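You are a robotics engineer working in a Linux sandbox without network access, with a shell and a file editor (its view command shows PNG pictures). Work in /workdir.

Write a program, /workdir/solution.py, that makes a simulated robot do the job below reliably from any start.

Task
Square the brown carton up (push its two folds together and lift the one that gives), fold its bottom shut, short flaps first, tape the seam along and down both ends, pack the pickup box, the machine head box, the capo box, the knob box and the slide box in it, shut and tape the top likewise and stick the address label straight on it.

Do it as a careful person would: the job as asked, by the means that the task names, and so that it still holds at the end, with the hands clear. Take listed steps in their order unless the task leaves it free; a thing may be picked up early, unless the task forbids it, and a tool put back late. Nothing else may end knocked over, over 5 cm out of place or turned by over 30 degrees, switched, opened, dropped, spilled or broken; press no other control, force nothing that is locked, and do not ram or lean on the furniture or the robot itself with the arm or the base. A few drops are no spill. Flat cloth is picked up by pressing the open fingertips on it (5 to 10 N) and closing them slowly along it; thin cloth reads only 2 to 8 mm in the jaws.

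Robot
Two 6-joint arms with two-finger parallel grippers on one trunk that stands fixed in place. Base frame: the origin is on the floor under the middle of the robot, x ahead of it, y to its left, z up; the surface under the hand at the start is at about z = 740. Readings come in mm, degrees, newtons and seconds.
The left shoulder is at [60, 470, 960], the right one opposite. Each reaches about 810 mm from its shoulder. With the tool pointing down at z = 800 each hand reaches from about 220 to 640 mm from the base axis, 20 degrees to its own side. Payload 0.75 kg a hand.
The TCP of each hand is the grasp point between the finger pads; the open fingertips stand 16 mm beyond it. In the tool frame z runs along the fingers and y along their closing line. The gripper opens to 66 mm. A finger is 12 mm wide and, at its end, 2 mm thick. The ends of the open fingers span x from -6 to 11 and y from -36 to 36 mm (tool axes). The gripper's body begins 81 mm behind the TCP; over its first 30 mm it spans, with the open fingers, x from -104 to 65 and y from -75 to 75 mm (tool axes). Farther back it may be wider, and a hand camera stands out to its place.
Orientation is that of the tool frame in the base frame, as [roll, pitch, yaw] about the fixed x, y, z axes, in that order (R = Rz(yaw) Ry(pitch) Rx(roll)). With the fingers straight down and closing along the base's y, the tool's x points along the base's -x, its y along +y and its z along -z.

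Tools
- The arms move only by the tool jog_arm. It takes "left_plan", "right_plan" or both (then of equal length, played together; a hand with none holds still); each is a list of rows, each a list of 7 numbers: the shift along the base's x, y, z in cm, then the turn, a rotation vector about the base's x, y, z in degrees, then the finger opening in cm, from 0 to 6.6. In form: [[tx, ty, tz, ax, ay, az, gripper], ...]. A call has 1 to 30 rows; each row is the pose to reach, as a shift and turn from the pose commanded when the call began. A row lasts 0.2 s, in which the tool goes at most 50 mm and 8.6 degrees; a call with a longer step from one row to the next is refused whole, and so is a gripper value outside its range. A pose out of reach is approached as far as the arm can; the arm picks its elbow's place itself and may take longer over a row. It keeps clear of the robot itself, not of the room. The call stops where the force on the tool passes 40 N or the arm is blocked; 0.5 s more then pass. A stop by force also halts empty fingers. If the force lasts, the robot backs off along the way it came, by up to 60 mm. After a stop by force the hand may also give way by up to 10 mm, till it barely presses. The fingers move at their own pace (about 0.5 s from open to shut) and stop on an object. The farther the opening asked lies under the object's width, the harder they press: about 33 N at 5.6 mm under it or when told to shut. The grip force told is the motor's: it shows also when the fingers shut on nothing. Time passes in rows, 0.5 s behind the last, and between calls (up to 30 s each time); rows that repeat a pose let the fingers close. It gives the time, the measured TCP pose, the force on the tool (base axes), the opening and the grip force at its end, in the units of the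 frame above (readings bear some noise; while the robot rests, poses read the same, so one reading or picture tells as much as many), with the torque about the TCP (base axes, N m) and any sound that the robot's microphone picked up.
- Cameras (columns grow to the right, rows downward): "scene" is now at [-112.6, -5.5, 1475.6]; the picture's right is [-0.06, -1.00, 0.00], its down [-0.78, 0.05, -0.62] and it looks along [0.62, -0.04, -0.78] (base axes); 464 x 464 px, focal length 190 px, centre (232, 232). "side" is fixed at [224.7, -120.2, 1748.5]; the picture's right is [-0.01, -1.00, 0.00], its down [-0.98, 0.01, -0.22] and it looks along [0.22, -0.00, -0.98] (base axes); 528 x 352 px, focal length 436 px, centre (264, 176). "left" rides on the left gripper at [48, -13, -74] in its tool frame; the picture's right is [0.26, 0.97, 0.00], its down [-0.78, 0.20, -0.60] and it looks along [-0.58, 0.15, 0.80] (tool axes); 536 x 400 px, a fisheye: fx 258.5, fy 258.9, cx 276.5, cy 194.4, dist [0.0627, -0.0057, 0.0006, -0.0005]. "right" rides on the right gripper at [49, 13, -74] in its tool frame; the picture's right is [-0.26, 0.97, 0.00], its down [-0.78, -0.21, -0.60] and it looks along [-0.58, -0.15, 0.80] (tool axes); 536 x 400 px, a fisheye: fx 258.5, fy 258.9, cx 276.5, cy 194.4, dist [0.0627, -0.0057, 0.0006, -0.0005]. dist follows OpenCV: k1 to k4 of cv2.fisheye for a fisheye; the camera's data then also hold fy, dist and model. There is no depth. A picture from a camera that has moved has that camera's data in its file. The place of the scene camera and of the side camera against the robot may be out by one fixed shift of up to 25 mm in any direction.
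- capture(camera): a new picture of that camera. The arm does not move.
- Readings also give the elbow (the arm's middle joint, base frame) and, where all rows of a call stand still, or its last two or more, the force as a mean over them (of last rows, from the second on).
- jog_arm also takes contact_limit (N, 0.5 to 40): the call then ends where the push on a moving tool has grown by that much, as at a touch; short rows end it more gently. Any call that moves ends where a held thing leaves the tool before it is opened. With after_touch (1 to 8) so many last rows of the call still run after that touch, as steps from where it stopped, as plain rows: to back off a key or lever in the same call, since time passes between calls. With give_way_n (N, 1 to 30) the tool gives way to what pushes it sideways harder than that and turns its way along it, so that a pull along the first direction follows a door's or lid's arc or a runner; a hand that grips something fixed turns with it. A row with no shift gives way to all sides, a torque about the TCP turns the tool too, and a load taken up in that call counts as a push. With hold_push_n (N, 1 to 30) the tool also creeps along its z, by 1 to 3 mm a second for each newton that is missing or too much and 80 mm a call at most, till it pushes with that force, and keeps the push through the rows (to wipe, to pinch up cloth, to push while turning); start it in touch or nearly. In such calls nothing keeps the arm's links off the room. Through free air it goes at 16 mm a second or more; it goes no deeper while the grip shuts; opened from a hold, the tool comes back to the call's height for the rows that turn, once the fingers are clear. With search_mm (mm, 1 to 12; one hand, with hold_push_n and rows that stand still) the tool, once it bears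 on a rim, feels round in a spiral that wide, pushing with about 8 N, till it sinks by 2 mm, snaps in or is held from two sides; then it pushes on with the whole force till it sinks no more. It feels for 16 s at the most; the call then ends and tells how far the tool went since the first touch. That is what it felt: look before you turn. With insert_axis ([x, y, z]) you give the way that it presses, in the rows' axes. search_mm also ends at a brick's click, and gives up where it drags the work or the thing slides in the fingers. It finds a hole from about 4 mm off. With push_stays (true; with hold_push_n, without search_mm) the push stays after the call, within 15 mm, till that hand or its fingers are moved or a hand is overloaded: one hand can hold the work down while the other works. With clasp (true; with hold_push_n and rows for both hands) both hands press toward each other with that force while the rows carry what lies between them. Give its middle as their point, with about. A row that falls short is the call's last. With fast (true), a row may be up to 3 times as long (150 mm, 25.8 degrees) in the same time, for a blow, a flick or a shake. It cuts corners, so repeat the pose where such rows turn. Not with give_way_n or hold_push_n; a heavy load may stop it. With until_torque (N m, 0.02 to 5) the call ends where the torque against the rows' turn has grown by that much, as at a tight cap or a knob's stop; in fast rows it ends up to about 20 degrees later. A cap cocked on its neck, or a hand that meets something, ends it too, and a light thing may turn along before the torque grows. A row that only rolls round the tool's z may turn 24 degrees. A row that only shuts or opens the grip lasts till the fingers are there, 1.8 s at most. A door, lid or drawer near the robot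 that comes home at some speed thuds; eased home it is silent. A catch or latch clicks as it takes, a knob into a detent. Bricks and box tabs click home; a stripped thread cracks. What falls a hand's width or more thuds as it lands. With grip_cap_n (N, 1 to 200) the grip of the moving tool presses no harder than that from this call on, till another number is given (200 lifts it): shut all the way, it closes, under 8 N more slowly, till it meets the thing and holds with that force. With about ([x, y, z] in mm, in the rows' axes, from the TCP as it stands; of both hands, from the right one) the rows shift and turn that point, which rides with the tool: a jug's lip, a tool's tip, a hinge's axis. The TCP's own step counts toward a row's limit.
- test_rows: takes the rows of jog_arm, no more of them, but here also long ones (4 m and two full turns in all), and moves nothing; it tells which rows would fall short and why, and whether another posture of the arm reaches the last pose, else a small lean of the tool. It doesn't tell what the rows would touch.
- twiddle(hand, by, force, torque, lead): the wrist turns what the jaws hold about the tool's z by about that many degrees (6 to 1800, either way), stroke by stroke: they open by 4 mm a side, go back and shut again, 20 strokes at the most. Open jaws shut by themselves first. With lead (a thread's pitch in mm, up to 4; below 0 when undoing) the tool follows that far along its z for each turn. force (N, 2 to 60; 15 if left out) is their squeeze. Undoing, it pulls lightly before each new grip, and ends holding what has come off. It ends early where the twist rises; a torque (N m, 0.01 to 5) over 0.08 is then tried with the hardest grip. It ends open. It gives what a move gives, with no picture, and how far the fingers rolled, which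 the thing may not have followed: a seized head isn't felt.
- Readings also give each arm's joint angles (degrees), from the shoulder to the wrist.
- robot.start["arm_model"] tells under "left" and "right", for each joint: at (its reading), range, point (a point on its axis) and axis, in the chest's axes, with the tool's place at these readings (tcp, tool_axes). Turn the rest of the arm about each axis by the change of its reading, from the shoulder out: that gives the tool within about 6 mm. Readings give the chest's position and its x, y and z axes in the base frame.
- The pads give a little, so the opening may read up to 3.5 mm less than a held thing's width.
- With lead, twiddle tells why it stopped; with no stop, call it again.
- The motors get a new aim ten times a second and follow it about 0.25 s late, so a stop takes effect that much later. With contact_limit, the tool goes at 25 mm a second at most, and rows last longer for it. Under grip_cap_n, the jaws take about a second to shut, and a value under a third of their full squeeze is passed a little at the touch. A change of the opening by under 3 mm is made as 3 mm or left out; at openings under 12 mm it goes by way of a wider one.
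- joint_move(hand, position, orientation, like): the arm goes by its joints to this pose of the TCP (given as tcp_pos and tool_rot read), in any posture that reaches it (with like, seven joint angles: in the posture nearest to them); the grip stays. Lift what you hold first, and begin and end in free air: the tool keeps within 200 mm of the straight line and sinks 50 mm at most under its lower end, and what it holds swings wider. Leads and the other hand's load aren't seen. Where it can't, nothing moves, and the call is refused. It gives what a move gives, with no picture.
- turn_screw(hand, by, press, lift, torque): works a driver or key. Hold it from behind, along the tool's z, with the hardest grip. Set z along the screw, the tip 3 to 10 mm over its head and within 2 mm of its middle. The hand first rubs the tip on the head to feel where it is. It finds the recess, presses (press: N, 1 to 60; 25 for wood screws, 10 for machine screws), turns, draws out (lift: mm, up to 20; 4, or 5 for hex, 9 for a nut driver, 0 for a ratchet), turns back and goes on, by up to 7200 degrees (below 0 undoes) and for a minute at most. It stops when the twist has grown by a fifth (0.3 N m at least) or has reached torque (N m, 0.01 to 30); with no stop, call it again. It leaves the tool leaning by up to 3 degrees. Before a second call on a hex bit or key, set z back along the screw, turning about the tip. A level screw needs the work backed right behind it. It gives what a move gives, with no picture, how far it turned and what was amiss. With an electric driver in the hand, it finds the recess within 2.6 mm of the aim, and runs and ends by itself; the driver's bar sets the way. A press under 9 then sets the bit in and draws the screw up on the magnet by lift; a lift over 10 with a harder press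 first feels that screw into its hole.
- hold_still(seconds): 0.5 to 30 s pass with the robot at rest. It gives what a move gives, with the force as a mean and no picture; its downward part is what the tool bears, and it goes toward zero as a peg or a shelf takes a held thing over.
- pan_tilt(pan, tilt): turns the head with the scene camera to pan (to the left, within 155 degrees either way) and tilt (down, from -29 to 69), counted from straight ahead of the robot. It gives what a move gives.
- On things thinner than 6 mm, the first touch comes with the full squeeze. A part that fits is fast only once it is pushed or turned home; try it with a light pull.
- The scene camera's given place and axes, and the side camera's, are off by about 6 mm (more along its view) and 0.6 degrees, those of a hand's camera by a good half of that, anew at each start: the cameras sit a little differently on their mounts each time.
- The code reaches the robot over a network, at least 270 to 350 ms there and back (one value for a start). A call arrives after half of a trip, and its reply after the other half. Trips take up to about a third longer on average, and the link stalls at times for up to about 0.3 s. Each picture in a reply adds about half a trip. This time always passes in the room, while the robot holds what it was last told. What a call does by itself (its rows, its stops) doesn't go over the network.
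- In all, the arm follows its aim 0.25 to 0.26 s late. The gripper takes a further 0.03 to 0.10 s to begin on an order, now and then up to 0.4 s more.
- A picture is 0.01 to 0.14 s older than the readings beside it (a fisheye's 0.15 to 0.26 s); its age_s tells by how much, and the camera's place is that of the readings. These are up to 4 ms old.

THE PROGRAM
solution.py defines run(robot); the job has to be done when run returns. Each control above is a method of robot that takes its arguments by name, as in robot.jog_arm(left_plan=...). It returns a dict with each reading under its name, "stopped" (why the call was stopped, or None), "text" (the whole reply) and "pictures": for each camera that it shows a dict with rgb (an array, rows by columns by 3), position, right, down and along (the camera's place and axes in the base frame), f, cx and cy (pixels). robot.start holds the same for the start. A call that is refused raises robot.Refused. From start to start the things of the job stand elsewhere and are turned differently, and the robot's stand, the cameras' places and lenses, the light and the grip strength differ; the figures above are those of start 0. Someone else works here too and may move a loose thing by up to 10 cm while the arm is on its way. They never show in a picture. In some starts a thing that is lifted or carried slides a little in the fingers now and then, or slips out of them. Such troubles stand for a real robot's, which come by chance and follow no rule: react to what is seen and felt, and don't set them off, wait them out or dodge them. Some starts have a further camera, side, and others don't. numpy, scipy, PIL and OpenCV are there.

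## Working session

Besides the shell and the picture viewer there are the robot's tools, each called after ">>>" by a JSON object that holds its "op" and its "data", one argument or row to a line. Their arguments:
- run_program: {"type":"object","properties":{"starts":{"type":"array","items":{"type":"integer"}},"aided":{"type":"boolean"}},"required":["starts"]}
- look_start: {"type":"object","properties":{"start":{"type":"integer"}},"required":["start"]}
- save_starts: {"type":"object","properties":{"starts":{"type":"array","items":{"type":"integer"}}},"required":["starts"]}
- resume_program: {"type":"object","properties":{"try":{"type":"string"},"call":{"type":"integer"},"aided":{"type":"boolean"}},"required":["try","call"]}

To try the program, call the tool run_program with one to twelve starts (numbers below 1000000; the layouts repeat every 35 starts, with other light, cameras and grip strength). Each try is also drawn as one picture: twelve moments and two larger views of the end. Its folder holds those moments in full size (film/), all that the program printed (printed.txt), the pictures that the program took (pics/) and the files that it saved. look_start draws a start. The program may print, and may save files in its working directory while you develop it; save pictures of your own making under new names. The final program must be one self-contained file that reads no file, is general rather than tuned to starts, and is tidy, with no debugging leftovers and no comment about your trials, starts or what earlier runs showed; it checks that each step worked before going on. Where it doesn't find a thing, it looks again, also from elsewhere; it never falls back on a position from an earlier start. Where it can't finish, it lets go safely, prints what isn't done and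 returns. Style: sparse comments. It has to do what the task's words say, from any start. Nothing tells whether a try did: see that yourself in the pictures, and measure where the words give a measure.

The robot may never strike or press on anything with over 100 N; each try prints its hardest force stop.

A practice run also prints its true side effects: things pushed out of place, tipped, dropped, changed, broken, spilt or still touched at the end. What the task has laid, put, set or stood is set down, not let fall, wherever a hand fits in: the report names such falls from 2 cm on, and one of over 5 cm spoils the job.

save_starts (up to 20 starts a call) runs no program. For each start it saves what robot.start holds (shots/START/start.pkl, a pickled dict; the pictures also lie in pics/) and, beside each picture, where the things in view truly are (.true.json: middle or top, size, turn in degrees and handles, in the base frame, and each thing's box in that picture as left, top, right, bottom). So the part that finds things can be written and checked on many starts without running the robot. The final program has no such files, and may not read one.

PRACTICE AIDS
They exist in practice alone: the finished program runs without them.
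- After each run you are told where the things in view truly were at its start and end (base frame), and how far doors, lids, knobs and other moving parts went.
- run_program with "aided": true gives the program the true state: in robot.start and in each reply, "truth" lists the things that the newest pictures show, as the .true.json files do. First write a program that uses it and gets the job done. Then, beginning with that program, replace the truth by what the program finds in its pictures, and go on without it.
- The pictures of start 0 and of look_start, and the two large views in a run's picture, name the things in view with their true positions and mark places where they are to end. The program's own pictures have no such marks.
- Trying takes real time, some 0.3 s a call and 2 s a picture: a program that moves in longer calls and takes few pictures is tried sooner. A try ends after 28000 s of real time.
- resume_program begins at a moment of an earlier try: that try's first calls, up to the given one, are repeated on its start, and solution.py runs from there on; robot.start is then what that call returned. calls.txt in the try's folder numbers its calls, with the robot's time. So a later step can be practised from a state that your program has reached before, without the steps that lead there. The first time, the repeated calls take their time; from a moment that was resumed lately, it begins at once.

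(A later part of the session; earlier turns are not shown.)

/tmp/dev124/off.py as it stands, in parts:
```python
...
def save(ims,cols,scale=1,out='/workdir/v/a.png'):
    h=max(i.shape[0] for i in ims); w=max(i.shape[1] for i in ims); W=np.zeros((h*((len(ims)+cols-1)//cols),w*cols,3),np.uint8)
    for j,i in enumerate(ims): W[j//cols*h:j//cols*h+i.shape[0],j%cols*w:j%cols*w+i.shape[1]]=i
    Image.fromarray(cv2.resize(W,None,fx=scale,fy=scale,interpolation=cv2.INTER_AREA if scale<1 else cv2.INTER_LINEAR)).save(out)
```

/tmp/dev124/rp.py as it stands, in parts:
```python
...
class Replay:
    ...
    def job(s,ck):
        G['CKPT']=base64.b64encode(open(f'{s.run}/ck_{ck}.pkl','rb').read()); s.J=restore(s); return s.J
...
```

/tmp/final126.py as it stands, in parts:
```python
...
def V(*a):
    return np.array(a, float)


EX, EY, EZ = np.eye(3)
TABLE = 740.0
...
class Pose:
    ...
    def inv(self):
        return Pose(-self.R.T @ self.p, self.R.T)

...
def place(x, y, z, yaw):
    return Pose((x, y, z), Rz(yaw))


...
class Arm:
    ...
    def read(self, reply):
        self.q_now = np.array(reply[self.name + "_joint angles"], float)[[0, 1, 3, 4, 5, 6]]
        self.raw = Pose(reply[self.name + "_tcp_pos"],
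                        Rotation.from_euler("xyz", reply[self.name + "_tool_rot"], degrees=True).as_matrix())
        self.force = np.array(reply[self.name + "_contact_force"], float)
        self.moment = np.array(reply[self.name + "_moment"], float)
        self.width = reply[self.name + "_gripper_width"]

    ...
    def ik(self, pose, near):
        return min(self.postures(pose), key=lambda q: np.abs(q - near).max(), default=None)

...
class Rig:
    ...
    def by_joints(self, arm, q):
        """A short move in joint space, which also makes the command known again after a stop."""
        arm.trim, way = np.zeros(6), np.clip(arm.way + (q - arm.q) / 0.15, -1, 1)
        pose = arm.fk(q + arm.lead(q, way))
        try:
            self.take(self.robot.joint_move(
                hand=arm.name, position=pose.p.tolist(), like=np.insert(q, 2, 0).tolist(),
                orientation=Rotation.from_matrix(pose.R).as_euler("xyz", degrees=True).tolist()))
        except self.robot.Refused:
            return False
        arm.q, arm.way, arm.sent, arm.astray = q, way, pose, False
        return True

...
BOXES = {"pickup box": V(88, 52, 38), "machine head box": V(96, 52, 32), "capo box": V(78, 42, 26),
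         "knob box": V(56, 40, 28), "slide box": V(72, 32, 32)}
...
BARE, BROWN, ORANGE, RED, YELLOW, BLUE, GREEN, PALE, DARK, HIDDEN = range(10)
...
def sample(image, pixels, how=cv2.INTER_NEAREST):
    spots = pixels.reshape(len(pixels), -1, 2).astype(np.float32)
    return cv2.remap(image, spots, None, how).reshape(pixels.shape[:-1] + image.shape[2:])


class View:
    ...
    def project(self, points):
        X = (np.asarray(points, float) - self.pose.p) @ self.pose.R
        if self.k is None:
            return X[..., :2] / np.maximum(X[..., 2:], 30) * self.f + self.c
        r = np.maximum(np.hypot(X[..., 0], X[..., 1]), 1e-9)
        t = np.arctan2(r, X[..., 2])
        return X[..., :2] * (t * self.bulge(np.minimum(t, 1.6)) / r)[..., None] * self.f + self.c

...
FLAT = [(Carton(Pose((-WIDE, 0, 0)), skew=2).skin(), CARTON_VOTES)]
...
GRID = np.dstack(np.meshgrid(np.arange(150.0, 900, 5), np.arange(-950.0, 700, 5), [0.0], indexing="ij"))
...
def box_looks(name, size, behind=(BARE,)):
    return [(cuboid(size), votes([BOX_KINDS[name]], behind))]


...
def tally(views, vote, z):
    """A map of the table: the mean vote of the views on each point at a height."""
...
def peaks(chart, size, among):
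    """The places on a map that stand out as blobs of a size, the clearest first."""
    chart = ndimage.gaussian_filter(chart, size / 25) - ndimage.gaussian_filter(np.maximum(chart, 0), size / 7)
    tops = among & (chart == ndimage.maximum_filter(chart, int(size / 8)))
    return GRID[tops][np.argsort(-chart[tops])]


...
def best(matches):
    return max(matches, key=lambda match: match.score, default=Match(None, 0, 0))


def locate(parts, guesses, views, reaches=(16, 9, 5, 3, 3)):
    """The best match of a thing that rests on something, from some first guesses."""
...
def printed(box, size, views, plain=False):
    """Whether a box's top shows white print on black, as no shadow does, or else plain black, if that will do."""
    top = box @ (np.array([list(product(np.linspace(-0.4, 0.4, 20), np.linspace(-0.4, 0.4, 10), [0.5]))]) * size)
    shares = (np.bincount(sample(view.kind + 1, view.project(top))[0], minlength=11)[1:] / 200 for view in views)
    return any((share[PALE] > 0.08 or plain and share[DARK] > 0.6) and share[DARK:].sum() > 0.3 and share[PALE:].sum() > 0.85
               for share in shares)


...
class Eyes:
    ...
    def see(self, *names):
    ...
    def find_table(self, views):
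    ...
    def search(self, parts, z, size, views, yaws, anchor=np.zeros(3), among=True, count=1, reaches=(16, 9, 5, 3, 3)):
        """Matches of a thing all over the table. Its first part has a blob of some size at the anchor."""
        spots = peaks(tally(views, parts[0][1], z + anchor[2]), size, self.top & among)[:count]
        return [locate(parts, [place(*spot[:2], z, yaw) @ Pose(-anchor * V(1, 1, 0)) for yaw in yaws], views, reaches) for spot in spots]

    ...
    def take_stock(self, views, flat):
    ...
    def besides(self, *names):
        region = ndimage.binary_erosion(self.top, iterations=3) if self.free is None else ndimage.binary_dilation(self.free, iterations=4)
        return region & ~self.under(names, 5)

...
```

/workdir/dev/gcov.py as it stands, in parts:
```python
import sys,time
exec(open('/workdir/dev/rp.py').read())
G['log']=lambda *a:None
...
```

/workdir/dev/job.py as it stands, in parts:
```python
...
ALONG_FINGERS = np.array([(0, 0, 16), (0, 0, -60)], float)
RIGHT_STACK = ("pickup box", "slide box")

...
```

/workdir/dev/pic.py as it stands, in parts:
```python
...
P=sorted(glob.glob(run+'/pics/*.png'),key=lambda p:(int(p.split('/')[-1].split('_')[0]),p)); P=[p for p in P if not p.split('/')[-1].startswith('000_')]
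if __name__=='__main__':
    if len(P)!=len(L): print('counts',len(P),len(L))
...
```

View /workdir/v/a.png

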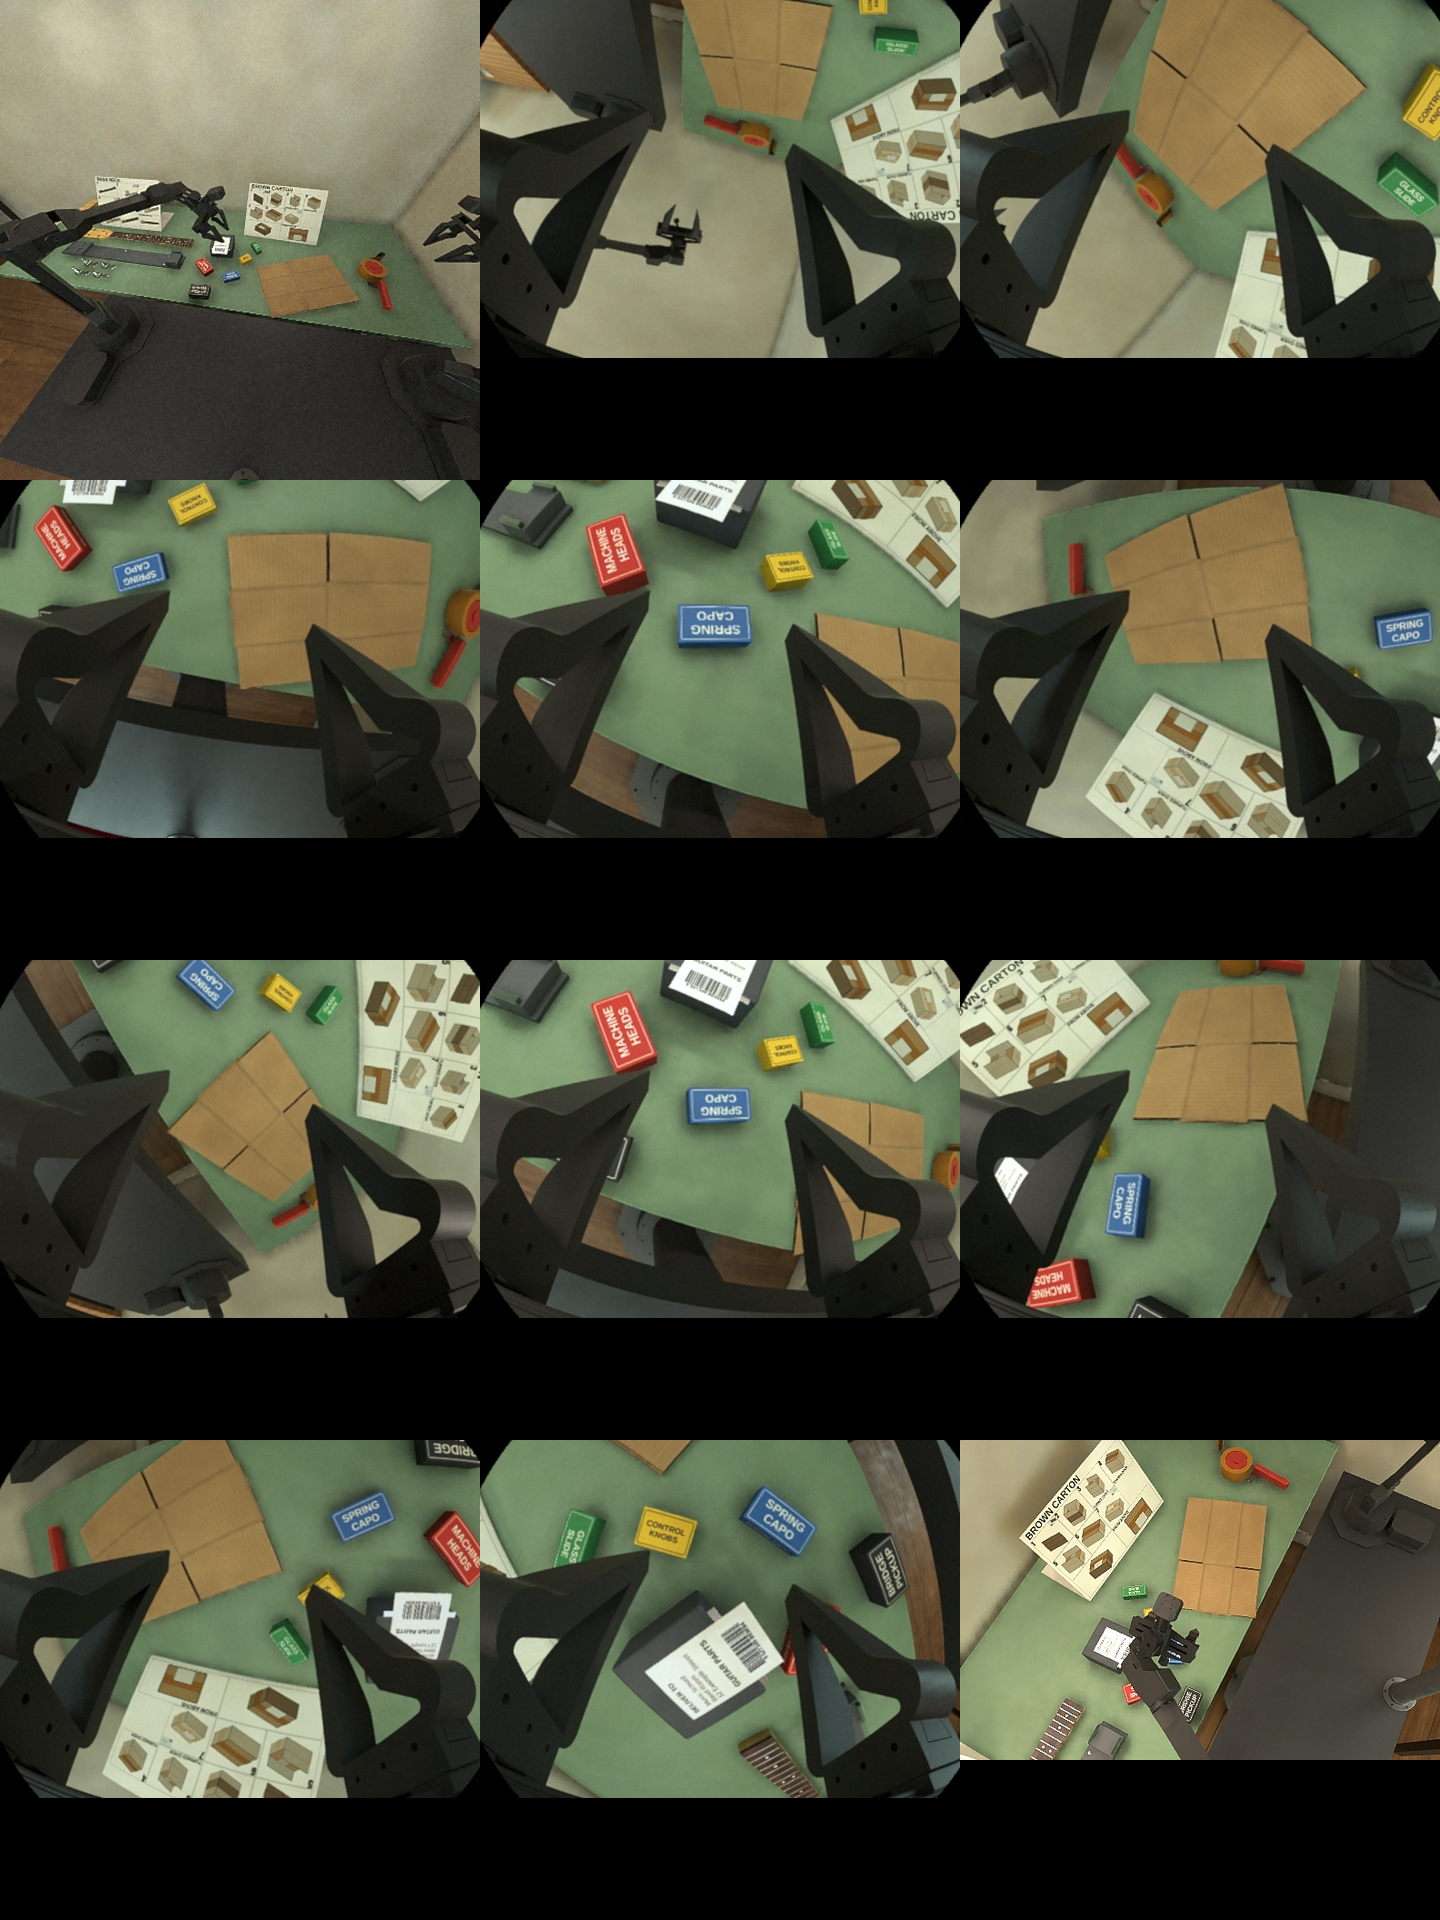

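```bash
cd /workdir && cat dev/mk.sh; ls runs/120_start178 | tr '\n' ' '; cat > /tmp/red.py <<'E'
import sys,time
exec(open('/workdir/dev/rp.py').read())
def redness(box,size,views):
    top = box @ (np.array([list(product(np.linspace(-0.4, 0.4, 20), np.linspace(-0.4, 0.4, 10), [0.5]))]) * size)
    per=[]; al=[]
    for v in views:
        px=v.project(top); c=sample(v.colour,px)[sample(v.kind+1,px)==DARK+1]
        al.append(c)
        if len(c)>50:
            r,g,b=np.median(c,axis=0); per.append(v.name[:2]+'%.0f'%(1000*(r-g)/(r+g+b)))
    c=np.vstack(al)
    if not len(c): return None
    r,g,b=np.median(c,axis=0)
    return round(float((r-g)/(r+g+b)),3),' '.join(per)
for name in sys.argv[1:]:
  try:
    t=time.time(); R=Replay(name); cks=sorted(glob.glob(R.run+'/ck_*.pkl'),key=os.path.getmtime)
    cks=sorted(cks,key=lambda p:int(''.join(c for c in p.split('/')[-1] if c.isdigit()) or 0))
    J=R.job(cks[0].split('ck_')[-1][:-4]); E=J.eyes
    ns=sorted(R.L); k=[i for i,n in enumerate(ns) if R.L[n][0]=='scene'][1]
    views=R.views(*ns[:k]); size=BOXES['pickup box']; box=E.boxes['pickup box']
    print(name,cks[0].split('/')[-1],'BOX',box.p[:2].round(),redness(box,size,views))
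    E.free=None
    among=E.besides("feeder","gun")
    for m in E.search(box_looks('pickup box',size),TABLE+size[2]/2,size[0],views,range(0,180,30),EZ*size[2]/4,among,12):
        if printed(m.thing,size,views,m.share>0.9): print('     ',m.thing.p[:2].round(),round(m.score),round(m.share,2),redness(m.thing,size,views))
    print('   t',round(time.time()-t),flush=True)
  except Exception as e: print(name,'ERR',repr(e))
E
(OMP_NUM_THREADS=1 timeout 100 python3 /tmp/red.py 120_start187 120_start178 120_start180 120_start182 120_start184 120_start186 119_start145 119_start151 119_start154 119_start164 119_start166 118_start137 118_start138 118_start139 > /tmp/r1.txt 2>&1 &
OMP_NUM_THREADS=1 timeout 100 python3 /tmp/red.py 120_start179 120_start181 120_start183 120_start185 120_start188 120_start212 119_start168 119_start169 119_start171 119_start173 119_start174 119_start175 118_start140 118_start141 > /tmp/r2.txt 2>&1; wait); cat /tmp/r1.txt /tmp/r2.txt | cut -c1-170
```

```text
#!/bin/bash
# mk.sh [-c ckpt.pkl,ckpt.pkl] [-l last | -l +count] files...
cd /workdir/dev; CK=None; LAST=99
if [ "$1" = "-c" ]; then CK="["; for f in ${2//,/ }; do CK="$CK'$(base64 -w0 /workdir/$f)',"; python3 -c "import pickle;print('$f: resume at call',pickle.load(open('/workdir/$f','rb')))"; done; CK="$CK]"; shift; shift; fi
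if [ "$1" = "-l" ]; then LAST=$2; shift; shift; fi
(cat core.py aid.py; echo "CKPT=$CK; LAST='$LAST'"; cat things.py sight.py eyes.py plans.py job.py "$@") > ../solution.py; python3 -m py_compile ../solution.py; cp ../solution.py /tmp/dry/
calls.txt ck_1.pkl ck_10.pkl ck_11.pkl ck_12.pkl ck_13.pkl ck_2.pkl ck_3.pkl ck_4.pkl ck_5.pkl ck_6.pkl ck_7.pkl ck_8.pkl ck_9.pkl film film.png log.txt looks.pkl pics printed.txt solution.py 120_start187 ck_1.pkl BOX [275. 273.] (0.052, 'sc78 si58 ri59 le56 le38 ri56 ri57')
      [438. 464.] -7 0.47 (0.044, 'sc54 le41 le44 ri44 ri50')
      [601. 278.] -32 0.32 (0.044, 'sc47 ri48 le44 ri51 ri45 ri48')
      [ 300. -806.] 12 0.59 (0.065, '')
      [275. 273.] 154 0.87 (0.054, 'sc73 si58 ri59 le53 le46 ri55 ri57')
      [ 743. -806.] 20 0.71 (0.058, 'le58')
      [556. 555.] 0 0.48 (0.111, 'sc143 ri100 ri103 ri108')
      [556. 458.] 4 0.55 (0.103, 'sc110 ri107 le36 ri108 ri101')
      [708.  62.] -71 0.09 (0.076, '')
      [765. 105.] -4 0.0 (0.086, '')
   t 4
120_start178 ck_1.pkl BOX [335.  22.] (0.055, 'sc66 si57 ri58 le52 le52 le43 le49 le56 le55')
      [490. 259.] -44 0.37 (0.045, 'sc48 ri50 le46 le48 ri50 ri50 ri52')
      [760. 470.] -9 0.17 (0.067, 'ri71 ri68 ri73')
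      [474. 362.] -8 0.44 (0.048, 'sc41 ri50 ri53 ri57')
      [617. 256.] 36 0.59 (0.108, 'sc120 si110 ri101 le104 le108 le116 le103 ri105 ri102')
      [619. 308.] -7 0.47 (0.105, 'sc101 si113 ri98 le106 ri104 ri104')
      [618. 362.] -29 0.36 (0.109, 'sc93 si117 ri106 le113 ri113 ri103 ri105')
      [335.  22.] 300 0.92 (0.059, 'sc66 si57 ri55 le59 le54 le45 le51 le56 le55')
      [  658. -1005.] 16 0.62 (0.07, 'sc61 le70')
   t 4
120_start180 ck_1.pkl BOX [327.  29.] (0.068, 'sc77 si82 le65 ri68 le64 le56 le71 le64 le52 le52 le59 ri64 ri58 ri60 ri59')
      [492. 266.] 16 0.52 (0.049, 'sc53 ri46 le49 le49 le52 le52 le49 le49 ri49 ri45 ri50')
      [472. 428.] -33 0.37 (0.05, 'sc54 ri50 le45 le52 ri50 ri50')
      [765. 417.] -68 0.07 (0.072, 'ri72')
      [327.  29.] 348 0.89 (0.064, 'sc70 si82 le56 ri64 le61 le55 le68 le61 le53 le52 le59 ri66 ri58 ri71 ri58')
      [604. 321.] -44 0.29 (0.113, 'sc46 ri107 le124 le114 le114 ri121 ri91')
      [654.  48.] -136 0.27 (0.046, 'sc46 si43 le40 le87 le45 le39 le45 le43 ri48 ri37 ri46')
      [609. 260.] 24 0.58 (0.11, 'si132 ri109 le117 le101 le112 le109 ri118 ri97 ri102 ri95')
      [614. 578.] -16 0.31 (0.105, 'sc121 ri92 ri105 ri92 ri124')
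      [601. 493.] -21 0.33 (0.1, 'sc112 ri102 ri111 ri105')
      [ 829. -185.] -21 0.1 (0.075, 'si83 le73')
      [ 835. -335.] -21 0.0 (0.1, 'si83 ri60')
   t 4
120_start182 ck_1.pkl BOX [346. 179.] (0.064, 'sc77 si61 ri59 le44 le58 le64 le60 le49 ri58 ri61')
      [492. 290.] -22 0.45 (0.048, 'sc51 si44 ri47 le52 le55 le46 ri47 ri43 ri43')
      [616. 303.] 10 0.56 (0.107, 'sc80 si121 ri87 le111 ri91 ri96')
      [346. 179.] 241 0.91 (0.063, 'sc79 si61 ri60 le44 le58 le64 le60 le49 ri58 ri66')
      [822. 552.] -4 0.29 (0.062, 'si63 ri59 ri65')
      [ 836. -953.] 17 0.68 (0.055, 'sc66 le45')
      [620. 419.] -17 0.39 (0.1, 'si125 ri88 ri94')
   t 4
120_start184 ck_1.pkl BOX [428. -10.] (0.058, 'sc62 si94 le60 ri59 le66 le61 le68 le62 le67 le56 le58 ri52 ri55 ri71 ri48')
      [488. 249.] -10 0.48 (0.054, 'sc47 ri46 le53 le56 le58 le59 ri49 ri50')
      [470. 363.] -44 0.37 (0.05, 'sc51 ri50 le49 le52 ri50')
      [470. 426.] -26 0.39 (0.048, 'sc50 ri50 le49 le49 ri50')
      [428. -10.] 521 0.94 (0.058, 'sc66 si95 le60 ri59 le62 le58 le65 le62 le67 le56 le55 ri52 ri53 ri71 ri50')
      [695.  73.] -60 0.34 (0.053, 'sc49 si53 le47 le52 le54 le53 ri56 ri50 ri52')
      [ 725. -999.] 12 0.66 (0.054, 'sc46')
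      [610. 260.] 37 0.73 (0.104, 'sc116 ri104 le95 le96 ri114')
      [761. 489.] 1 0.52 (0.059, 'ri58')
      [609. 460.] -9 0.41 (0.111, 'sc105 si115 ri103 ri105')
      [618. 384.] -16 0.31 (0.099, 'sc99 ri103 ri103')
   t 4
120_start186 ck_1.pkl BOX [426. 105.] (0.063, 'sc66 si70 ri61 le57 le62 le59 le57 le61 le61 le61 ri52 ri59 ri71 ri58 ri70 ri55')
      [426. 105.] 450 0.94 (0.063, 'sc66 si76 ri61 le59 le58 le59 le55 le57 le61 le61 ri54 ri57 ri73 ri58 ri68 ri57')
      [ 486. -904.] 12 0.64 None
      [ 782. -901.] 10 0.59 None
      [609. 360.] -5 0.45 (0.11, 'sc106 si149 ri98 le122 le106')
   t 4
119_start145 ck_1.pkl BOX [323.  29.] (0.064, 'sc95 si65 le56 ri71 le49 le58 le56 le39 le61 ri78 ri72 ri83 ri58')
      [488. 264.] -4 0.49 (0.051, 'sc53 si51 ri52 le52 le46 le49 le52 le47 le52 ri56')
      [646.  48.] -106 0.3 (0.048, 'sc64 si46 le45 ri61 le48 le42 le46 le48 ri57 ri45 ri56 ri59')
      [607. 259.] 61 0.68 (0.114, 'sc58 si123 ri112 le115 le96 le102 le120 le101 ri124 ri101')
      [323.  29.] 286 0.89 (0.066, 'sc92 si65 le54 ri79 le49 le49 le53 le44 le61 ri82 ri72 ri78 ri63')
      [605. 329.] -31 0.36 (0.118, 'sc50 si131 ri101 le121 le106 le97 ri116 ri56')
      [748. 481.] -9 0.24 (0.074, 'ri80 ri54 ri72')
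      [ 710. -985.] 5 0.58 (0.062, 'sc62')
      [ 829. -997.] 10 0.66 None
      [601. 451.] -10 0.42 (0.105, 'sc94 ri113 le100 ri123')
      [ 723. -472.] -121 0.04 (0.088, 'ri65')
   t 4
119_start151 ck_1.pkl BOX [426. 104.] (0.07, 'sc72 si75 ri66 le56 le63 le68 le65 le53 le54 le61 ri55 ri82 ri80 ri43')
      [ 405. -908.] 0 0.49 (0.065, 'le65')
      [ 652. -908.] 5 0.52 (0.067, 'sc51 le70')
      [ 460. -909.] 2 0.51 (0.067, 'le67')
      [426. 104.] 443 0.95 (0.072, 'sc72 si75 ri66 le61 le59 le68 le64 le56 le56 le61 ri61 ri78 ri80 ri53')
      [804. 576.] 4 0.6 (0.064, 'ri57 le75')
      [ 359. -908.] 5 0.55 (0.06, 'le60')
      [608. 356.] 12 0.58 (0.115, 'sc65 si118 ri96 le122 le108')
      [607. 422.] -17 0.35 (0.104, 'si105 ri102 le105')
   t 4
119_start154 ck_1.pkl BOX [297. 195.] (0.07, 'sc68 si69 le63 le56 ri72 ri70 ri70')
      [432. 415.] 12 0.59 (0.049, 'sc49 ri54 le50 ri54')
      [752. 610.] -6 0.21 (0.065, 'ri72 ri65 ri69 ri67')
      [297. 195.] 247 0.97 (0.069, 'sc68 si72 le63 le48 ri72 ri70 ri70')
      [569. 454.] 3 0.52 (0.113, 'sc92 si132 ri114 ri112 ri119')
      [569. 408.] 13 0.65 (0.109, 'sc92 ri114 ri114 ri112')
      [ 796. -309.] -11 0.36 (0.07, 'le56 ri61')
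      [725.  37.] -9 0.13 (0.099, '')
   t 4
119_start164 ck_1.pkl BOX [339. 124.] (0.056, 'sc81 si69 le43 le43 le50 le55 ri57')
      [381. 460.] -10 0.43 (0.05, 'sc50 ri44 le45 ri47 ri47')
      [513. 502.] 6 0.54 (0.102, 'sc94 ri101 le83 ri105 ri116 ri115')
      [ 541. -805.] 4 0.52 (0.059, 'si44 le59 ri66')
      [ 785. -813.] -8 0.44 (0.059, 'le60 le59 le57 le56 ri63')
      [ 445. -802.] 17 0.59 (0.056, 'si54 le56')
      [ 404. -801.] -1 0.49 (0.054, 'le54')
      [ 697. -806.] 1 0.5 (0.059, 'le55 le60 le57 ri66')
      [338. 125.] 244 0.87 (0.053, 'sc79 si70 le45 le44 le46 le68')
      [ 916. -532.] 5 0.56 (0.041, 'le37 le44')
   t 4
119_start166 ck_1.pkl BOX [298.  54.] (0.058, 'sc78 si68 ri58 le52 le48 le47 le50 le49 ri52 ri64')
      [425. 219.] -24 0.44 (0.045, 'sc51 ri41 le47 le47 le52 ri41 ri42 ri42')
      [696. 429.] -1 0.42 (0.054, 'ri58 ri56 ri60')
      [559. 213.] 44 0.61 (0.108, 'sc101 ri113 le117 le109 le109 le105 ri121 ri106 ri106')
      [298.  54.] 228 0.85 (0.059, 'sc73 si68 ri55 le52 le50 le40 le47 le52 ri52 ri64')
      [561. 301.] -22 0.41 (0.101, 'sc102 ri101 le110 le117 le107 ri123 ri120 ri116')
      [559. 359.] -19 0.41 (0.103, 'sc100 ri102 le116 ri108 ri118 ri100')
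      [ 850. -450.] -41 0.0 (0.074, 'le76 ri75 le75 le75 ri73 ri75 ri73')
      [ 783. -254.] -7 0.11 (0.065, 'si78 le66')
   t 4
118_start137 ck_1.pkl BOX [391. 148.] (0.071, 'sc97 si71 ri68 le69 le62 le68 le59 ri32 ri70 ri60')
      [ 674. -849.] -2 0.47 (0.065, '')
      [ 510. -853.] -4 0.46 (0.073, 'le70')
      [ 395. -854.] -4 0.46 (0.072, 'le72')
      [686. 628.] 4 0.59 (0.066, 'ri66 ri60 ri74')
      [391. 148.] 364 0.93 (0.072, 'sc97 si71 ri68 le64 le67 le68 le62 ri32 ri70 ri60')
      [558. 405.] 28 0.66 (0.105, 'sc93 si124 ri115 le111 ri114 ri101')
      [563. 480.] 4 0.52 (0.105, 'sc91 si133 ri100 le93 ri115 ri101')
   t 4
118_start138 ck_1.pkl BOX [344. 213.] (0.057, 'sc66 si65 le50 le49 le53 le48 ri56')
      [483. 451.] 0 0.49 (0.047, 'sc42 ri46 le39 le46 ri46 ri39')
      [ 597. -798.] 20 0.68 (0.081, '')
      [608. 460.] 8 0.54 (0.111, 'sc104 ri105 le109 le98 ri113')
      [607. 539.] -15 0.37 (0.108, 'sc121 ri118 le97 ri110 ri115')
      [707. 250.] -100 0.22 (0.041, 'si41 ri38 le35 ri42 ri36 ri40 ri37')
      [344. 213.] 223 0.91 (0.057, 'sc72 si62 le52 le50 le58 le49 ri56')
      [ 478. -800.] 22 0.66 (0.07, '')
      [ 840. -166.] -40 0.01 (0.081, 'sc77 le78 ri94 le82 le78 le79 le80')
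      [ 860. -350.] -29 0.0 (0.082, 'le86 le77 le82')
   t 4
118_start139 ck_1.pkl BOX [418.   6.] (0.059, 'sc84 si60 le56 ri69 le62 le57 le57 le57 le64 le49 le62 le60 le51 ri59 ri67 ri59')
      [385. 368.] -6 0.47 (0.052, 'sc51 ri45 le45 ri49')
      [383. 368.] 1 0.5 (0.053, 'sc51 ri45 le45 ri48')
      [895. 591.] -9 0.35 (0.055, 'ri57 ri59')
      [418.   6.] 468 0.87 (0.058, 'sc87 si60 le53 ri74 le62 le59 le59 le57 le59 le49 le60 le49 le51 ri59 ri67 ri59')
      [368. 638.] 1 0.5 (0.049, 'sc49 ri48')
      [ 797. -903.] 0 0.49 (0.067, 'sc52 le66 le66 le67')
      [ 526. -902.] 13 0.56 (0.067, 'le66 le64')
      [510. 356.] 19 0.66 (0.117, 'sc81 ri107 le125 ri102')
      [ 209. -897.] -12 0.39 (0.064, 'le69 le61 le67 ri71')
      [ 666. -900.] 14 0.59 (0.069, 'sc54 le69 le69')
      [ 404. -904.] -2 0.48 (0.064, 'le63 le63')
   t 4
120_start179 ck_1.pkl BOX [351. 204.] (0.061, 'sc60 le62 le55 le57 le55 ri62 ri62 ri49')
      [491. 346.] 14 0.54 (0.042, 'sc48 ri39 le55 le50 le42 ri46 ri49 ri46 ri46 ri42')
      [772. 559.] -8 0.28 (0.064, 'ri66 ri67 ri66 ri66 ri63')
      [ 434. -902.] 3 0.51 (0.075, 'le75')
      [351. 204.] 254 0.92 (0.057, 'sc60 le67 le56 le54 ri61 ri60 ri51')
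      [ 608. -902.] -5 0.46 (0.079, 'le65 le82 le80')
      [616. 489.] -6 0.45 (0.108, 'sc95 si139 ri109 ri118')
      [613. 360.] 6 0.54 (0.102, 'sc116 si152 ri99 ri84 ri102 ri111')
      [ 340. -902.] 18 0.67 (0.083, '')
      [ 804. -116.] 3 0.57 (0.086, '')
      [ 811. -134.] -6 0.31 (0.085, '')
   t 4
120_start181 ck_1.pkl BOX [461.   2.] (0.136, '')
      [821. 506.] -3 0.17 (0.063, 'ri65')
      [616. 312.] 14 0.57 (0.118, 'si115 ri100 le120 ri101')
      [350. 174.] 139 0.81 (0.062, 'sc103 si71 ri53 le56 le54 ri54')
      [619. 389.] -20 0.38 (0.12, 'si121 ri90 le124 ri121')
      [ 838. -230.] -13 0.1 (0.072, 'si76 le70 le67 le71')
      [ 825. -335.] -7 0.0 (0.058, 'si76 le32')
   t 4
120_start183 ck_1.pkl BOX [343. 291.] (0.064, 'sc73 si68 le56 le64 le58 le59 ri59')
      [486. 463.] 17 0.66 (0.046, 'sc43 ri47 le66 ri50 ri50')
      [343. 292.] 189 0.94 (0.061, 'sc73 si72 le54 le59 le63 le59 ri58')
      [ 603. -804.] 19 0.67 (0.078, 'le78')
      [620. 608.] -16 0.32 (0.114, 'sc103 ri91 le50 ri107 ri106')
      [ 342. -810.] 12 0.61 (0.078, '')
      [616. 456.] 7 0.58 (0.107, 'sc102 si134 ri93 ri103 ri107')
      [617. 452.] 2 0.52 (0.107, 'sc98 si132 ri97 ri102 ri107')
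      [477. 562.] -3 0.45 (0.046, 'sc46 ri44')
      [830. -85.] 0 0.0 (0.102, 'si77 ri77')
   t 4
120_start185 ck_1.pkl BOX [384. 150.] (0.071, 'sc81 si88 ri55 le60 le62 le60 ri68')
      [490. 262.] -13 0.48 (0.053, 'sc53 ri48 le54 le54 le48 le53 le55 le54 ri54')
      [474. 338.] -46 0.34 (0.052, 'sc49 ri48 le61 le52 le61 le54 ri53')
      [474. 442.] -28 0.36 (0.051, 'sc49 ri53 le46 ri53')
      [474. 407.] -26 0.38 (0.051, 'sc49 ri57 le49 le53 ri53')
      [607. 257.] 18 0.55 (0.123, 'sc120 si132 ri103 le127 le106 le105 le128 le99 ri97')
      [384. 150.] 253 0.96 (0.071, 'sc81 si88 ri53 le60 le62 le64 ri68')
      [ 727. -999.] 8 0.59 (0.057, 'sc57 le67')
      [738. 473.] -11 0.22 (0.058, 'ri66 ri58')
      [606. 257.] 11 0.53 (0.119, 'sc120 si132 ri104 le128 le108 le98 le127 le99 ri99')
      [  829. -1003.] 27 0.74 (0.063, '')
      [611. 367.] -34 0.31 (0.118, 'sc127 si123 ri116 le121 ri98')
   t 4
120_start188 ck_1.pkl BOX [343.  76.] (0.051, 'sc55 si60 ri58 le44 le48 le57 le43 le50 le57 le48 ri57 ri49 ri46 ri23 ri43')
      [604. 351.] -6 0.48 (0.092, 'sc127 si123 ri80 le119 le113 ri79 ri84 ri99')
      [343.  76.] 359 0.86 (0.051, 'sc57 si65 ri58 le52 le46 le57 le36 le50 le59 le47 ri57 ri48 ri48 ri22 ri43')
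      [749. 582.] -4 0.37 (0.059, 'ri60 ri60 ri58')
      [ 500. -900.] -6 0.46 (0.057, 'le58 le60 le59 le56 le57')
      [603. 448.] -38 0.34 (0.097, 'sc120 ri91 le107 le117 le32 ri94 ri68')
      [ 596. -905.] -22 0.35 (0.061, 'le59 le65 le63 le64')
      [ 701. -901.] -22 0.36 (0.063, 'le58 le60 le62 le63 le33')
      [ 348. -902.] -19 0.41 (0.057, 'le55 le62 le60 le59 le55 le58')
      [ 781. -902.] -18 0.38 (0.062, 'le60 le61 le61 le61')
   t 4
120_start212 ck_1.pkl BOX [321. 262.] (0.057, 'sc73 si69 ri55 le52 ri59')
      [444. 513.] 4 0.52 (0.051, 'sc51 ri46 le48 ri46')
      [567. 501.] 17 0.6 (0.102, 'sc114 si120 ri98 le74 le112 ri110 ri98')
      [ 570. -755.] 19 0.61 (0.069, 'le69')
      [320. 262.] 127 0.87 (0.059, 'sc75 si69 ri52 le52 ri58')
      [573. 591.] -6 0.45 (0.109, 'sc108 si123 ri99 le104 ri113 ri100')
      [ 305. -753.] 25 0.64 (0.062, '')
      [830. -20.] -17 0.0 (0.078, 'ri75 ri79')
      [ 855. -265.] -44 0.0 (0.08, 'le81 le78 le76')
      [ 845. -225.] -30 0.0 (0.082, 'sc85 le82 le77 le85 le78 le87')
      [855. -85.] -16 0.0 (0.085, 'sc77 le84 le83')
      [ 767. -274.] -20 0.0 (0.057, 'le76 ri31')
   t 4
119_start168 ck_1.pkl BOX [353. 130.] (0.064, 'sc73 si69 ri61 le58 le47 le50 le54 le64 le55 ri40 ri57 ri62 ri61')
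      [497. 392.] -7 0.47 (0.049, 'sc50 si49 ri39 le50 ri43 ri40')
      [ 792. -859.] 22 0.64 (0.076, 'sc60 le74')
      [ 617. -859.] 7 0.54 (0.074, 'sc53 le73 le76')
      [483. 588.] -8 0.43 (0.046, 'sc46 si48 ri45')
      [353. 130.] 229 0.86 (0.062, 'sc73 si69 ri61 le52 le50 le53 le51 le56 le55 ri40 ri57 ri60 ri61')
      [ 810. -160.] -1 0.0 (0.095, '')
      [ 766. -440.] -4 0.33 (0.077, 'ri59')
      [ 758. -340.] -1 0.34 (0.091, '')
   t 4
119_start169 ck_1.pkl BOX [416.  48.] (0.058, 'sc64 si60 le52 le61 le54 le51 le59 le58 le58 le52 le56 ri43 ri58')
      [389. 347.] -26 0.39 (0.043, 'sc46 ri56 le43')
      [416.  48.] 456 0.91 (0.058, 'sc65 si60 le54 le59 le51 le53 le54 le58 le58 le52 le54 ri43 ri56')
      [ 233. -910.] 3 0.52 (0.06, '')
      [895. 694.] 2 0.57 (0.066, 'ri74')
      [ 248. -912.] 5 0.56 (0.06, '')
      [514. 354.] 34 0.76 (0.11, 'sc134 ri106 le113')
      [ 892. -625.] -2 0.44 (0.084, 'le86 le72 le72')
      [ 727. -124.] -4 0.39 (0.064, 'le65 le63 le67')
   t 4
119_start171 ck_1.pkl BOX [315. 103.] (0.061, 'sc62 si55 ri69 le43 le37 le43 le55 ri58 ri64 ri54')
      [780. 499.] -10 0.18 (0.063, 'ri62 ri66 ri63')
      [315. 103.] 310 0.92 (0.059, 'sc62 si55 ri69 le43 le40 le43 le55 ri58 ri64 ri55')
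      [565. 213.] 21 0.55 (0.115, 'sc102 si128 ri97 le118 le120 le109 le112 ri108 ri101 ri102 ri117')
      [567. 276.] -58 0.36 (0.109, 'sc113 si124 ri97 le115 le115 le102 le120 le128 ri99 ri100 ri101 ri111')
      [ 865. -445.] -40 0.0 (0.085, 'le84 ri83 le84 le81 le91 ri81 ri84')
      [ 777. -242.] -19 0.08 (0.072, 'si81 le72 le72 le71')
   t 4
119_start173 ck_1.pkl BOX [343. 211.] (0.063, 'sc60 si62 ri56 le48 le54 le60 le59 ri57')
      [ 735. -802.] 8 0.55 (0.078, 'le77 le80 le80')
      [343. 211.] 225 0.92 (0.065, 'sc63 si62 ri56 le48 le54 le48 le59 ri61')
      [705. 246.] -80 0.28 (0.046, 'si46 ri46 le47 ri43 ri39 ri44 ri42')
      [607. 457.] 25 0.66 (0.11, 'si121 ri109 le126 le97 ri105')
      [611. 558.] -4 0.46 (0.095, 'sc106 si126 ri90 le115 ri94 ri99')
      [ 563. -801.] -3 0.48 (0.076, 'le77 le78 le76 le77')
      [ 804. -147.] -59 0.03 (0.085, 'sc76 le81 ri82 le86 le84 le83 le90 le86 ri80')
      [ 836. -800.] -1 0.48 (0.075, 'le78 le77')
      [609. 527.] -6 0.44 (0.104, 'sc80 si120 ri97 le128 le108 ri101 ri101')
      [ 850. -365.] -39 0.0 (0.088, 'si80 le84 le83 le92 le84 ri79')
      [ 775. -112.] -57 0.03 (0.083, 'sc81 le83 le86 ri61 ri78')
   t 4
119_start174 ck_1.pkl BOX [418.   3.] (0.069, 'sc101 si85 le61 ri59 le62 le57 le64 le76 le61 le60 le69 le62 le57 ri65 ri72 ri61')
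      [386. 364.] -7 0.46 (0.051, 'sc51 ri53 le49 ri53')
      [418.   3.] 413 0.84 (0.069, 'sc101 si85 le61 ri59 le62 le53 le64 le76 le59 le60 le61 le62 le56 ri65 ri72 ri70')
      [511. 355.] 22 0.67 (0.119, 'sc147 ri121 le72 le121 ri98')
      [ 534. -903.] 28 0.67 (0.067, 'le67')
      [ 785. -905.] 10 0.58 (0.061, 'sc55 ri62')
      [ 650. -902.] 22 0.67 (0.049, 'sc54')
      [513. 550.] -7 0.44 (0.1, 'sc50 si121 ri94 ri109')
      [903. -84.] 7 0.53 (0.065, 'le63 ri77')
      [519. 509.] -11 0.41 (0.104, 'sc132 si123 ri111 ri106')
      [510. 410.] -3 0.47 (0.107, 'sc96 ri114 le125 ri107')
   t 4
119_start175 ck_1.pkl BOX [292. 146.] (0.072, 'sc99 si87 ri61 le62 le46 le56 le61 ri62')
      [743. 467.] -55 0.14 (0.067, 'ri68 ri63')
      [ 766. -952.] 25 0.7 (0.064, '')
      [560. 344.] -40 0.34 (0.102, 'sc137 si124 ri107 le130 le110 ri108 ri79 ri105')
      [558. 366.] -21 0.41 (0.101, 'sc142 ri95 le126 le108 ri98 ri73 ri108')
      [ 577. -953.] 5 0.56 (0.061, '')
      [ 395. -954.] 12 0.62 None
      [560. 309.] 7 0.52 (0.107, 'sc136 si176 ri106 le121 le102 ri105 ri85 ri113')
      [ 670. -953.] 12 0.61 (0.079, 'sc79')
   t 4
118_start140 ck_1.pkl BOX [290. 148.] (0.059, 'sc97 si93 ri66 le43 le41 le46 le52 le64 ri61 ri62 ri58')
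      [706. 529.] -1 0.45 (0.066, 'ri68 le21 ri67 ri65 ri64')
      [561. 309.] 31 0.6 (0.114, 'sc121 si152 ri107 le121 le122 le115 le98 ri113 ri92 ri110 ri107')
      [ 693. -951.] 9 0.58 (0.064, 'sc58')
      [ 715. -954.] 9 0.58 (0.063, 'sc70 le52')
      [ 518. -949.] 13 0.61 (0.057, 'le57')
      [ 396. -954.] 7 0.55 (0.052, 'le52')
      [ 486. -948.] 6 0.53 (0.057, 'le57')
      [290. 148.] 279 0.92 (0.058, 'sc97 si93 ri66 le44 le36 le45 le44 le66 ri64 ri66 ri58')
   t 4
118_start141 ck_1.pkl BOX [347. 138.] (0.059, 'sc88 si72 ri61 le50 le46 le57 le56 le51 le60 ri65 ri54')
      [472. 480.] -7 0.44 (0.047, 'sc50 ri53 le40 ri11')
      [ 662. -904.] 15 0.65 (0.039, 'sc58 le61')
      [689.  98.] -87 0.25 (0.047, 'si58 le45 le43 le45 ri50 ri43 ri59 ri48')
      [606. 357.] -23 0.26 (0.112, 'sc53 ri107 le143 le101')
      [348. 138.] 326 0.92 (0.065, 'sc86 si77 ri61 le47 le44 le63 le59 le54 le59 ri62 ri50')
      [605. 363.] -24 0.23 (0.115, 'sc59 ri105 le113')
      [ 479. -903.] 7 0.58 (0.056, 'le56')
      [ 393. -913.] 4 0.57 None
      [617. 664.] -3 0.4 (0.094, 'sc96 ri102')
      [610. 595.] -1 0.46 (0.085, 'sc103 ri95')
   t 4
```

```bash
cd /workdir && head -14 runs/126_start222/calls.txt | cut -c1-260; grep -n "class Arm" -A75 dev/core.py | grep -n "def \|self\.[a-z_]* *=" | cut -c1-190; grep -n "def read" -A12 dev/core.py; grep -n "def postures" -A22 dev/core.py; grep -n "dice" dev/core.py | head -3; sed -n 17,26p dev/job.py; grep -n "def restore" -A14 dev/aid.py
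```

```text
1 4.1 s jog_arm
2 8.7 s jog_arm
3 9.0 s capture
4 9.7 s capture
5 10.3 s capture
6 10.9 s capture
7 13.8 s jog_arm
8 14.2 s capture
9 20.0 s jog_arm
10 20.5 s capture
11 23.4 s jog_arm
12 23.8 s capture
13 30.9 s jog_arm
14 31.2 s capture
2:201-    def __init__(self, name, start):
3:202-        self.name = name
4:203-        self.side = 1.0 if name == "left" else -1.0
5:204-        self.shoulder = V(60, 470 * self.side, 960)
6:205-        self.offset, self.shift = np.zeros(6), np.zeros(3)
7:206-        self.way, self.trim = np.zeros(6), np.zeros(6)
8:207-        self.astray = False
11:210-        self.grip = 0.0 if start[name + '_grip_force'] > 5 else min(self.width, 66.0)
12:211-        self.q = self.q_now
13:212-        self.sent = self.fk(self.q + self.lead(self.q, self.way))
15:214-    def read(self, reply):
16:215-        self.q_now = np.array(reply[self.name + "_joint angles"], float)[[0, 1, 3, 4, 5, 6]]
17:216-        self.raw = Pose(reply[self.name + "_tcp_pos"],
19:218-        self.force = np.array(reply[self.name + "_contact_force"], float)
20:219-        self.moment = np.array(reply[self.name + "_moment"], float)
21:220-        self.width = reply[self.name + "_gripper_width"]
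23:222-    def bear(self, load=0.0, cargo=np.zeros((0, 4))):
25:224-        self.load, self.cargo = load, cargo
28:227-    def now(self):
32:231-    def aim(self):
35:234-    def true(self, q):
38:237-    def chain(self, q):
49:248-    def fk(self, q):
52:251-    def balls(self, q):
60:259-    def elbow_room(self, balls):
65:264-    def postures(self, pose):
214:    def read(self, reply):
215-        self.q_now = np.array(reply[self.name + "_joint angles"], float)[[0, 1, 3, 4, 5, 6]]
216-        self.raw = Pose(reply[self.name + "_tcp_pos"],
217-                        Rotation.from_euler("xyz", reply[self.name + "_tool_rot"], degrees=True).as_matrix())
218-        self.force = np.array(reply[self.name + "_contact_force"], float)
219-        self.moment = np.array(reply[self.name + "_moment"], float)
220-        self.width = reply[self.name + "_gripper_width"]
221-
222-    def bear(self, load=0.0, cargo=np.zeros((0, 4))):
223-        """What the hand carries: its mass in kg, and its shape as balls in the tool's frame."""
224-        self.load, self.cargo = load, cargo
225-
226-    @property
264:    def postures(self, pose):
265-        raw = pose - self.shift
266-        s = -self.side
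267-        d = raw.p - raw.R[:, 2] * HAND - self.shoulder
268-        r, D = np.hypot(d[0], d[1]), np.linalg.norm(d)
269-        if D > UPPER + FORE - 1 or r < 60:
270-            return []
271-        a = np.degrees(np.arctan2(r, d[2]) - np.arccos((UPPER ** 2 + D * D - FORE ** 2) / (2 * UPPER * D)))
272-        f = np.degrees(np.arctan2(UPPER * cosd(a) - d[2], r - UPPER * sind(a)))
273-        M = (Rz(heading(d)) @ Ry(f)).T @ raw.R @ Ry(-90)
274-        found = []
275-        for k in (1, -1):
276-            q = V(s * heading(d), a - CRANK, f + 90 - a + CRANK,
277-                  s * np.degrees(np.arctan2(k * M[1, 0], -k * M[2, 0])),
278-                  k * np.degrees(np.arccos(np.clip(M[0, 0], -1, 1))),
279-                  s * np.degrees(np.arctan2(k * M[0, 1], k * M[0, 2]))) - self.offset
280-            if np.all(q >= Q_LOW) and np.all(q <= Q_HIGH):
281-                found.append(q)
282-        return found
283-
284-    def ik(self, pose, near):
285-        return min(self.postures(pose), key=lambda q: np.abs(q - near).max(), default=None)
286-
316:        self.dice = np.random.default_rng(0)
468:        jolt = lambda: self.dice.normal(0, 1, 6) * V(20, 15, 20, 25, 30, 30)
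class Job:
    def __init__(self, robot):
        self.rig = Rig(robot)
        self.left, self.right = self.rig.arms
        self.room, self.eyes = self.rig.room, Eyes(self.rig)
        self.hold = self.first_hold = self.gun_home = self.sticker = self.work = self.lying = self.flat = None
        self.stacks, self.claims, self.barred, self.spoilt = [0, 0], {}, [], []
        self.awkward, self.skimming, self.squeeze = False, -2.5, 44

    @property
55:def restore(robot):
56-    class U(pickle.Unpickler):
57-        def persistent_load(s,k): return robot if k=='robot' else None if k=='none' else globals()[k]
58-    got=[]
59-    for c in CKPT if isinstance(CKPT,list) else [CKPT]:
60-        f=io.BytesIO(base64.b64decode(c)); got.append((pickle.load(f),U(f).load()))
61-    robot.n,o=min(got,key=lambda g:abs(g[1].rig.reply['clock']-robot.start.get('clock',0)))
62-    Counted.first=robot.n
63-    o.eyes.__dict__.setdefault('ways',{}); o.__dict__.setdefault('barred',[]); o.__dict__.setdefault('spoilt',[]); o.__dict__.setdefault('awkward',False); o.__dict__.setdefault('skimming',-2.5); o.__dict__.setdefault('squeeze',44)
64-    o.room.brink=cKDTree(GRID[~o.eyes.top][:,:2]); o.__dict__.setdefault('stacks',[0,0])
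65-    if 'wall' not in o.room and o.eyes.top is not None: o.room['wall']=(Pose((300,min(GRID[o.eyes.top][:,1].min(),-720)-110,1000)),(2000,200,1000))
66-    return o
67-def cal20(rig):
68-    L,R=rig.arms
69-    L.offset,L.shift=V(0.31,0.33,-0.47,-1.32,-0.31,-1.17),V(-3.56,-1.61,-0.31)
```

```bash
cd /workdir && cat > /tmp/sv.py <<'E'
import sys,json,glob,runpy,pickle,time,numpy as np,cv2
from PIL import Image
G=runpy.run_path(sys.argv[1])['run'].__globals__; globals().update(G)
S=pickle.load(open('/workdir/shots/12/start.pkl','rb'))
def pic(p):
    d=json.load(open(p[:-3]+'json')); d['rgb']=np.array(Image.open(p).convert('RGB')); return d
def cam(d):
    u,_,vt=np.linalg.svd(np.stack([d["right"],d["down"],d["along"]],1)); return Pose(d['position'],u@vt)
class Rob:
    Refused=Exception
    def capture(s,camera): return {'pictures':{camera:s.p}}
def load(run):
    P=sorted(glob.glob(f'/workdir/runs/{run}/pics/*.png'),key=lambda p:(int(p.split('/')[-1].split('_')[0]),p))
    r=Rob(); r.start=dict(S); rig=Rig(r); mount={a.name:a.raw.inv()@cam(S['pictures'][a.name]) for a in rig.arms}
    name=lambda p:p.split('_')[-1][:-4]
    def put(a,p):
        a.raw=cam(pic(p))@mount[a.name].inv(); q=a.ik(a.raw,a.q_now*V(1,1,1,0,1,0)+V(0,0,0,0,0,0))
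        if q is not None: a.q=a.q_now=q
        return q is not None
    r.start['pictures']={name(p):pic(p) for p in P if '/000_' in p}
    for a in rig.arms: put(a,[p for p in P if '/000_'+a.name in p][0])
    E=Eyes(rig); P=[p for p in P if '/000_' not in p]; k=[i for i,p in enumerate(P) if name(p)=='scene'][1]
    back={a.name:[p for p in P if name(p)==a.name][0] for a in rig.arms}; views=[]
    for p in P[:k]:
        for a in rig.arms: ok=put(a,p if name(p)==a.name else back[a.name])
        r.p=pic(p); views+=E.see(name(p))
    E.find_table(views[:len(E.fixed)])
    flat=best(E.search(FLAT,TABLE,260,views[:len(E.fixed)],range(-120,60,30),reaches=(36,20,12,8,5,3))).thing
    return E,views,flat
if __name__=='__main__':
  for run in sys.argv[2:]:
    E,views,flat=load(run); t=time.time(); ok=E.take_stock(views,flat)
    print(run,ok,{n[:4]:b.p[:2].round().tolist() for n,b in E.boxes.items()},round(time.time()-t),flush=True)
    if len(sys.argv)==3:
        size=BOXES['pickup box']; E.free=None; among=E.besides("feeder","gun"); looks=box_looks('pickup box',size)
        chart=tally(views,looks[0][1],TABLE+size[2]*.75)
        print(peaks(chart,size[0],E.top&among)[:26,:2].tolist())
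        for m in E.search(looks,TABLE+size[2]/2,size[0],views,range(0,180,30),EZ*size[2]/4,among,20):
            print('   ',m.thing.p[:2].round(),round(m.score),round(m.share,2),printed(m.thing,size,views))
        m=locate(looks,[place(283,275,TABLE+19,-86)],views); print('true',m.thing.p.round(),m.met,m.missed,printed(m.thing,size,views))
        im=np.dstack([np.clip(chart*127+128,0,255),E.top*60+among*60,np.clip(chart*127+128,0,255)]).astype(np.uint8)
        Image.fromarray(cv2.resize(im,None,fx=3,fy=3,interpolation=cv2.INTER_NEAREST)).save('/workdir/v/a.png'); print(GRID[0,0],GRID.shape)
E
timeout 120 python3 /tmp/sv.py /tmp/final126.py 126_start222
```

```text
(no output)
```

View /workdir/v/a.png

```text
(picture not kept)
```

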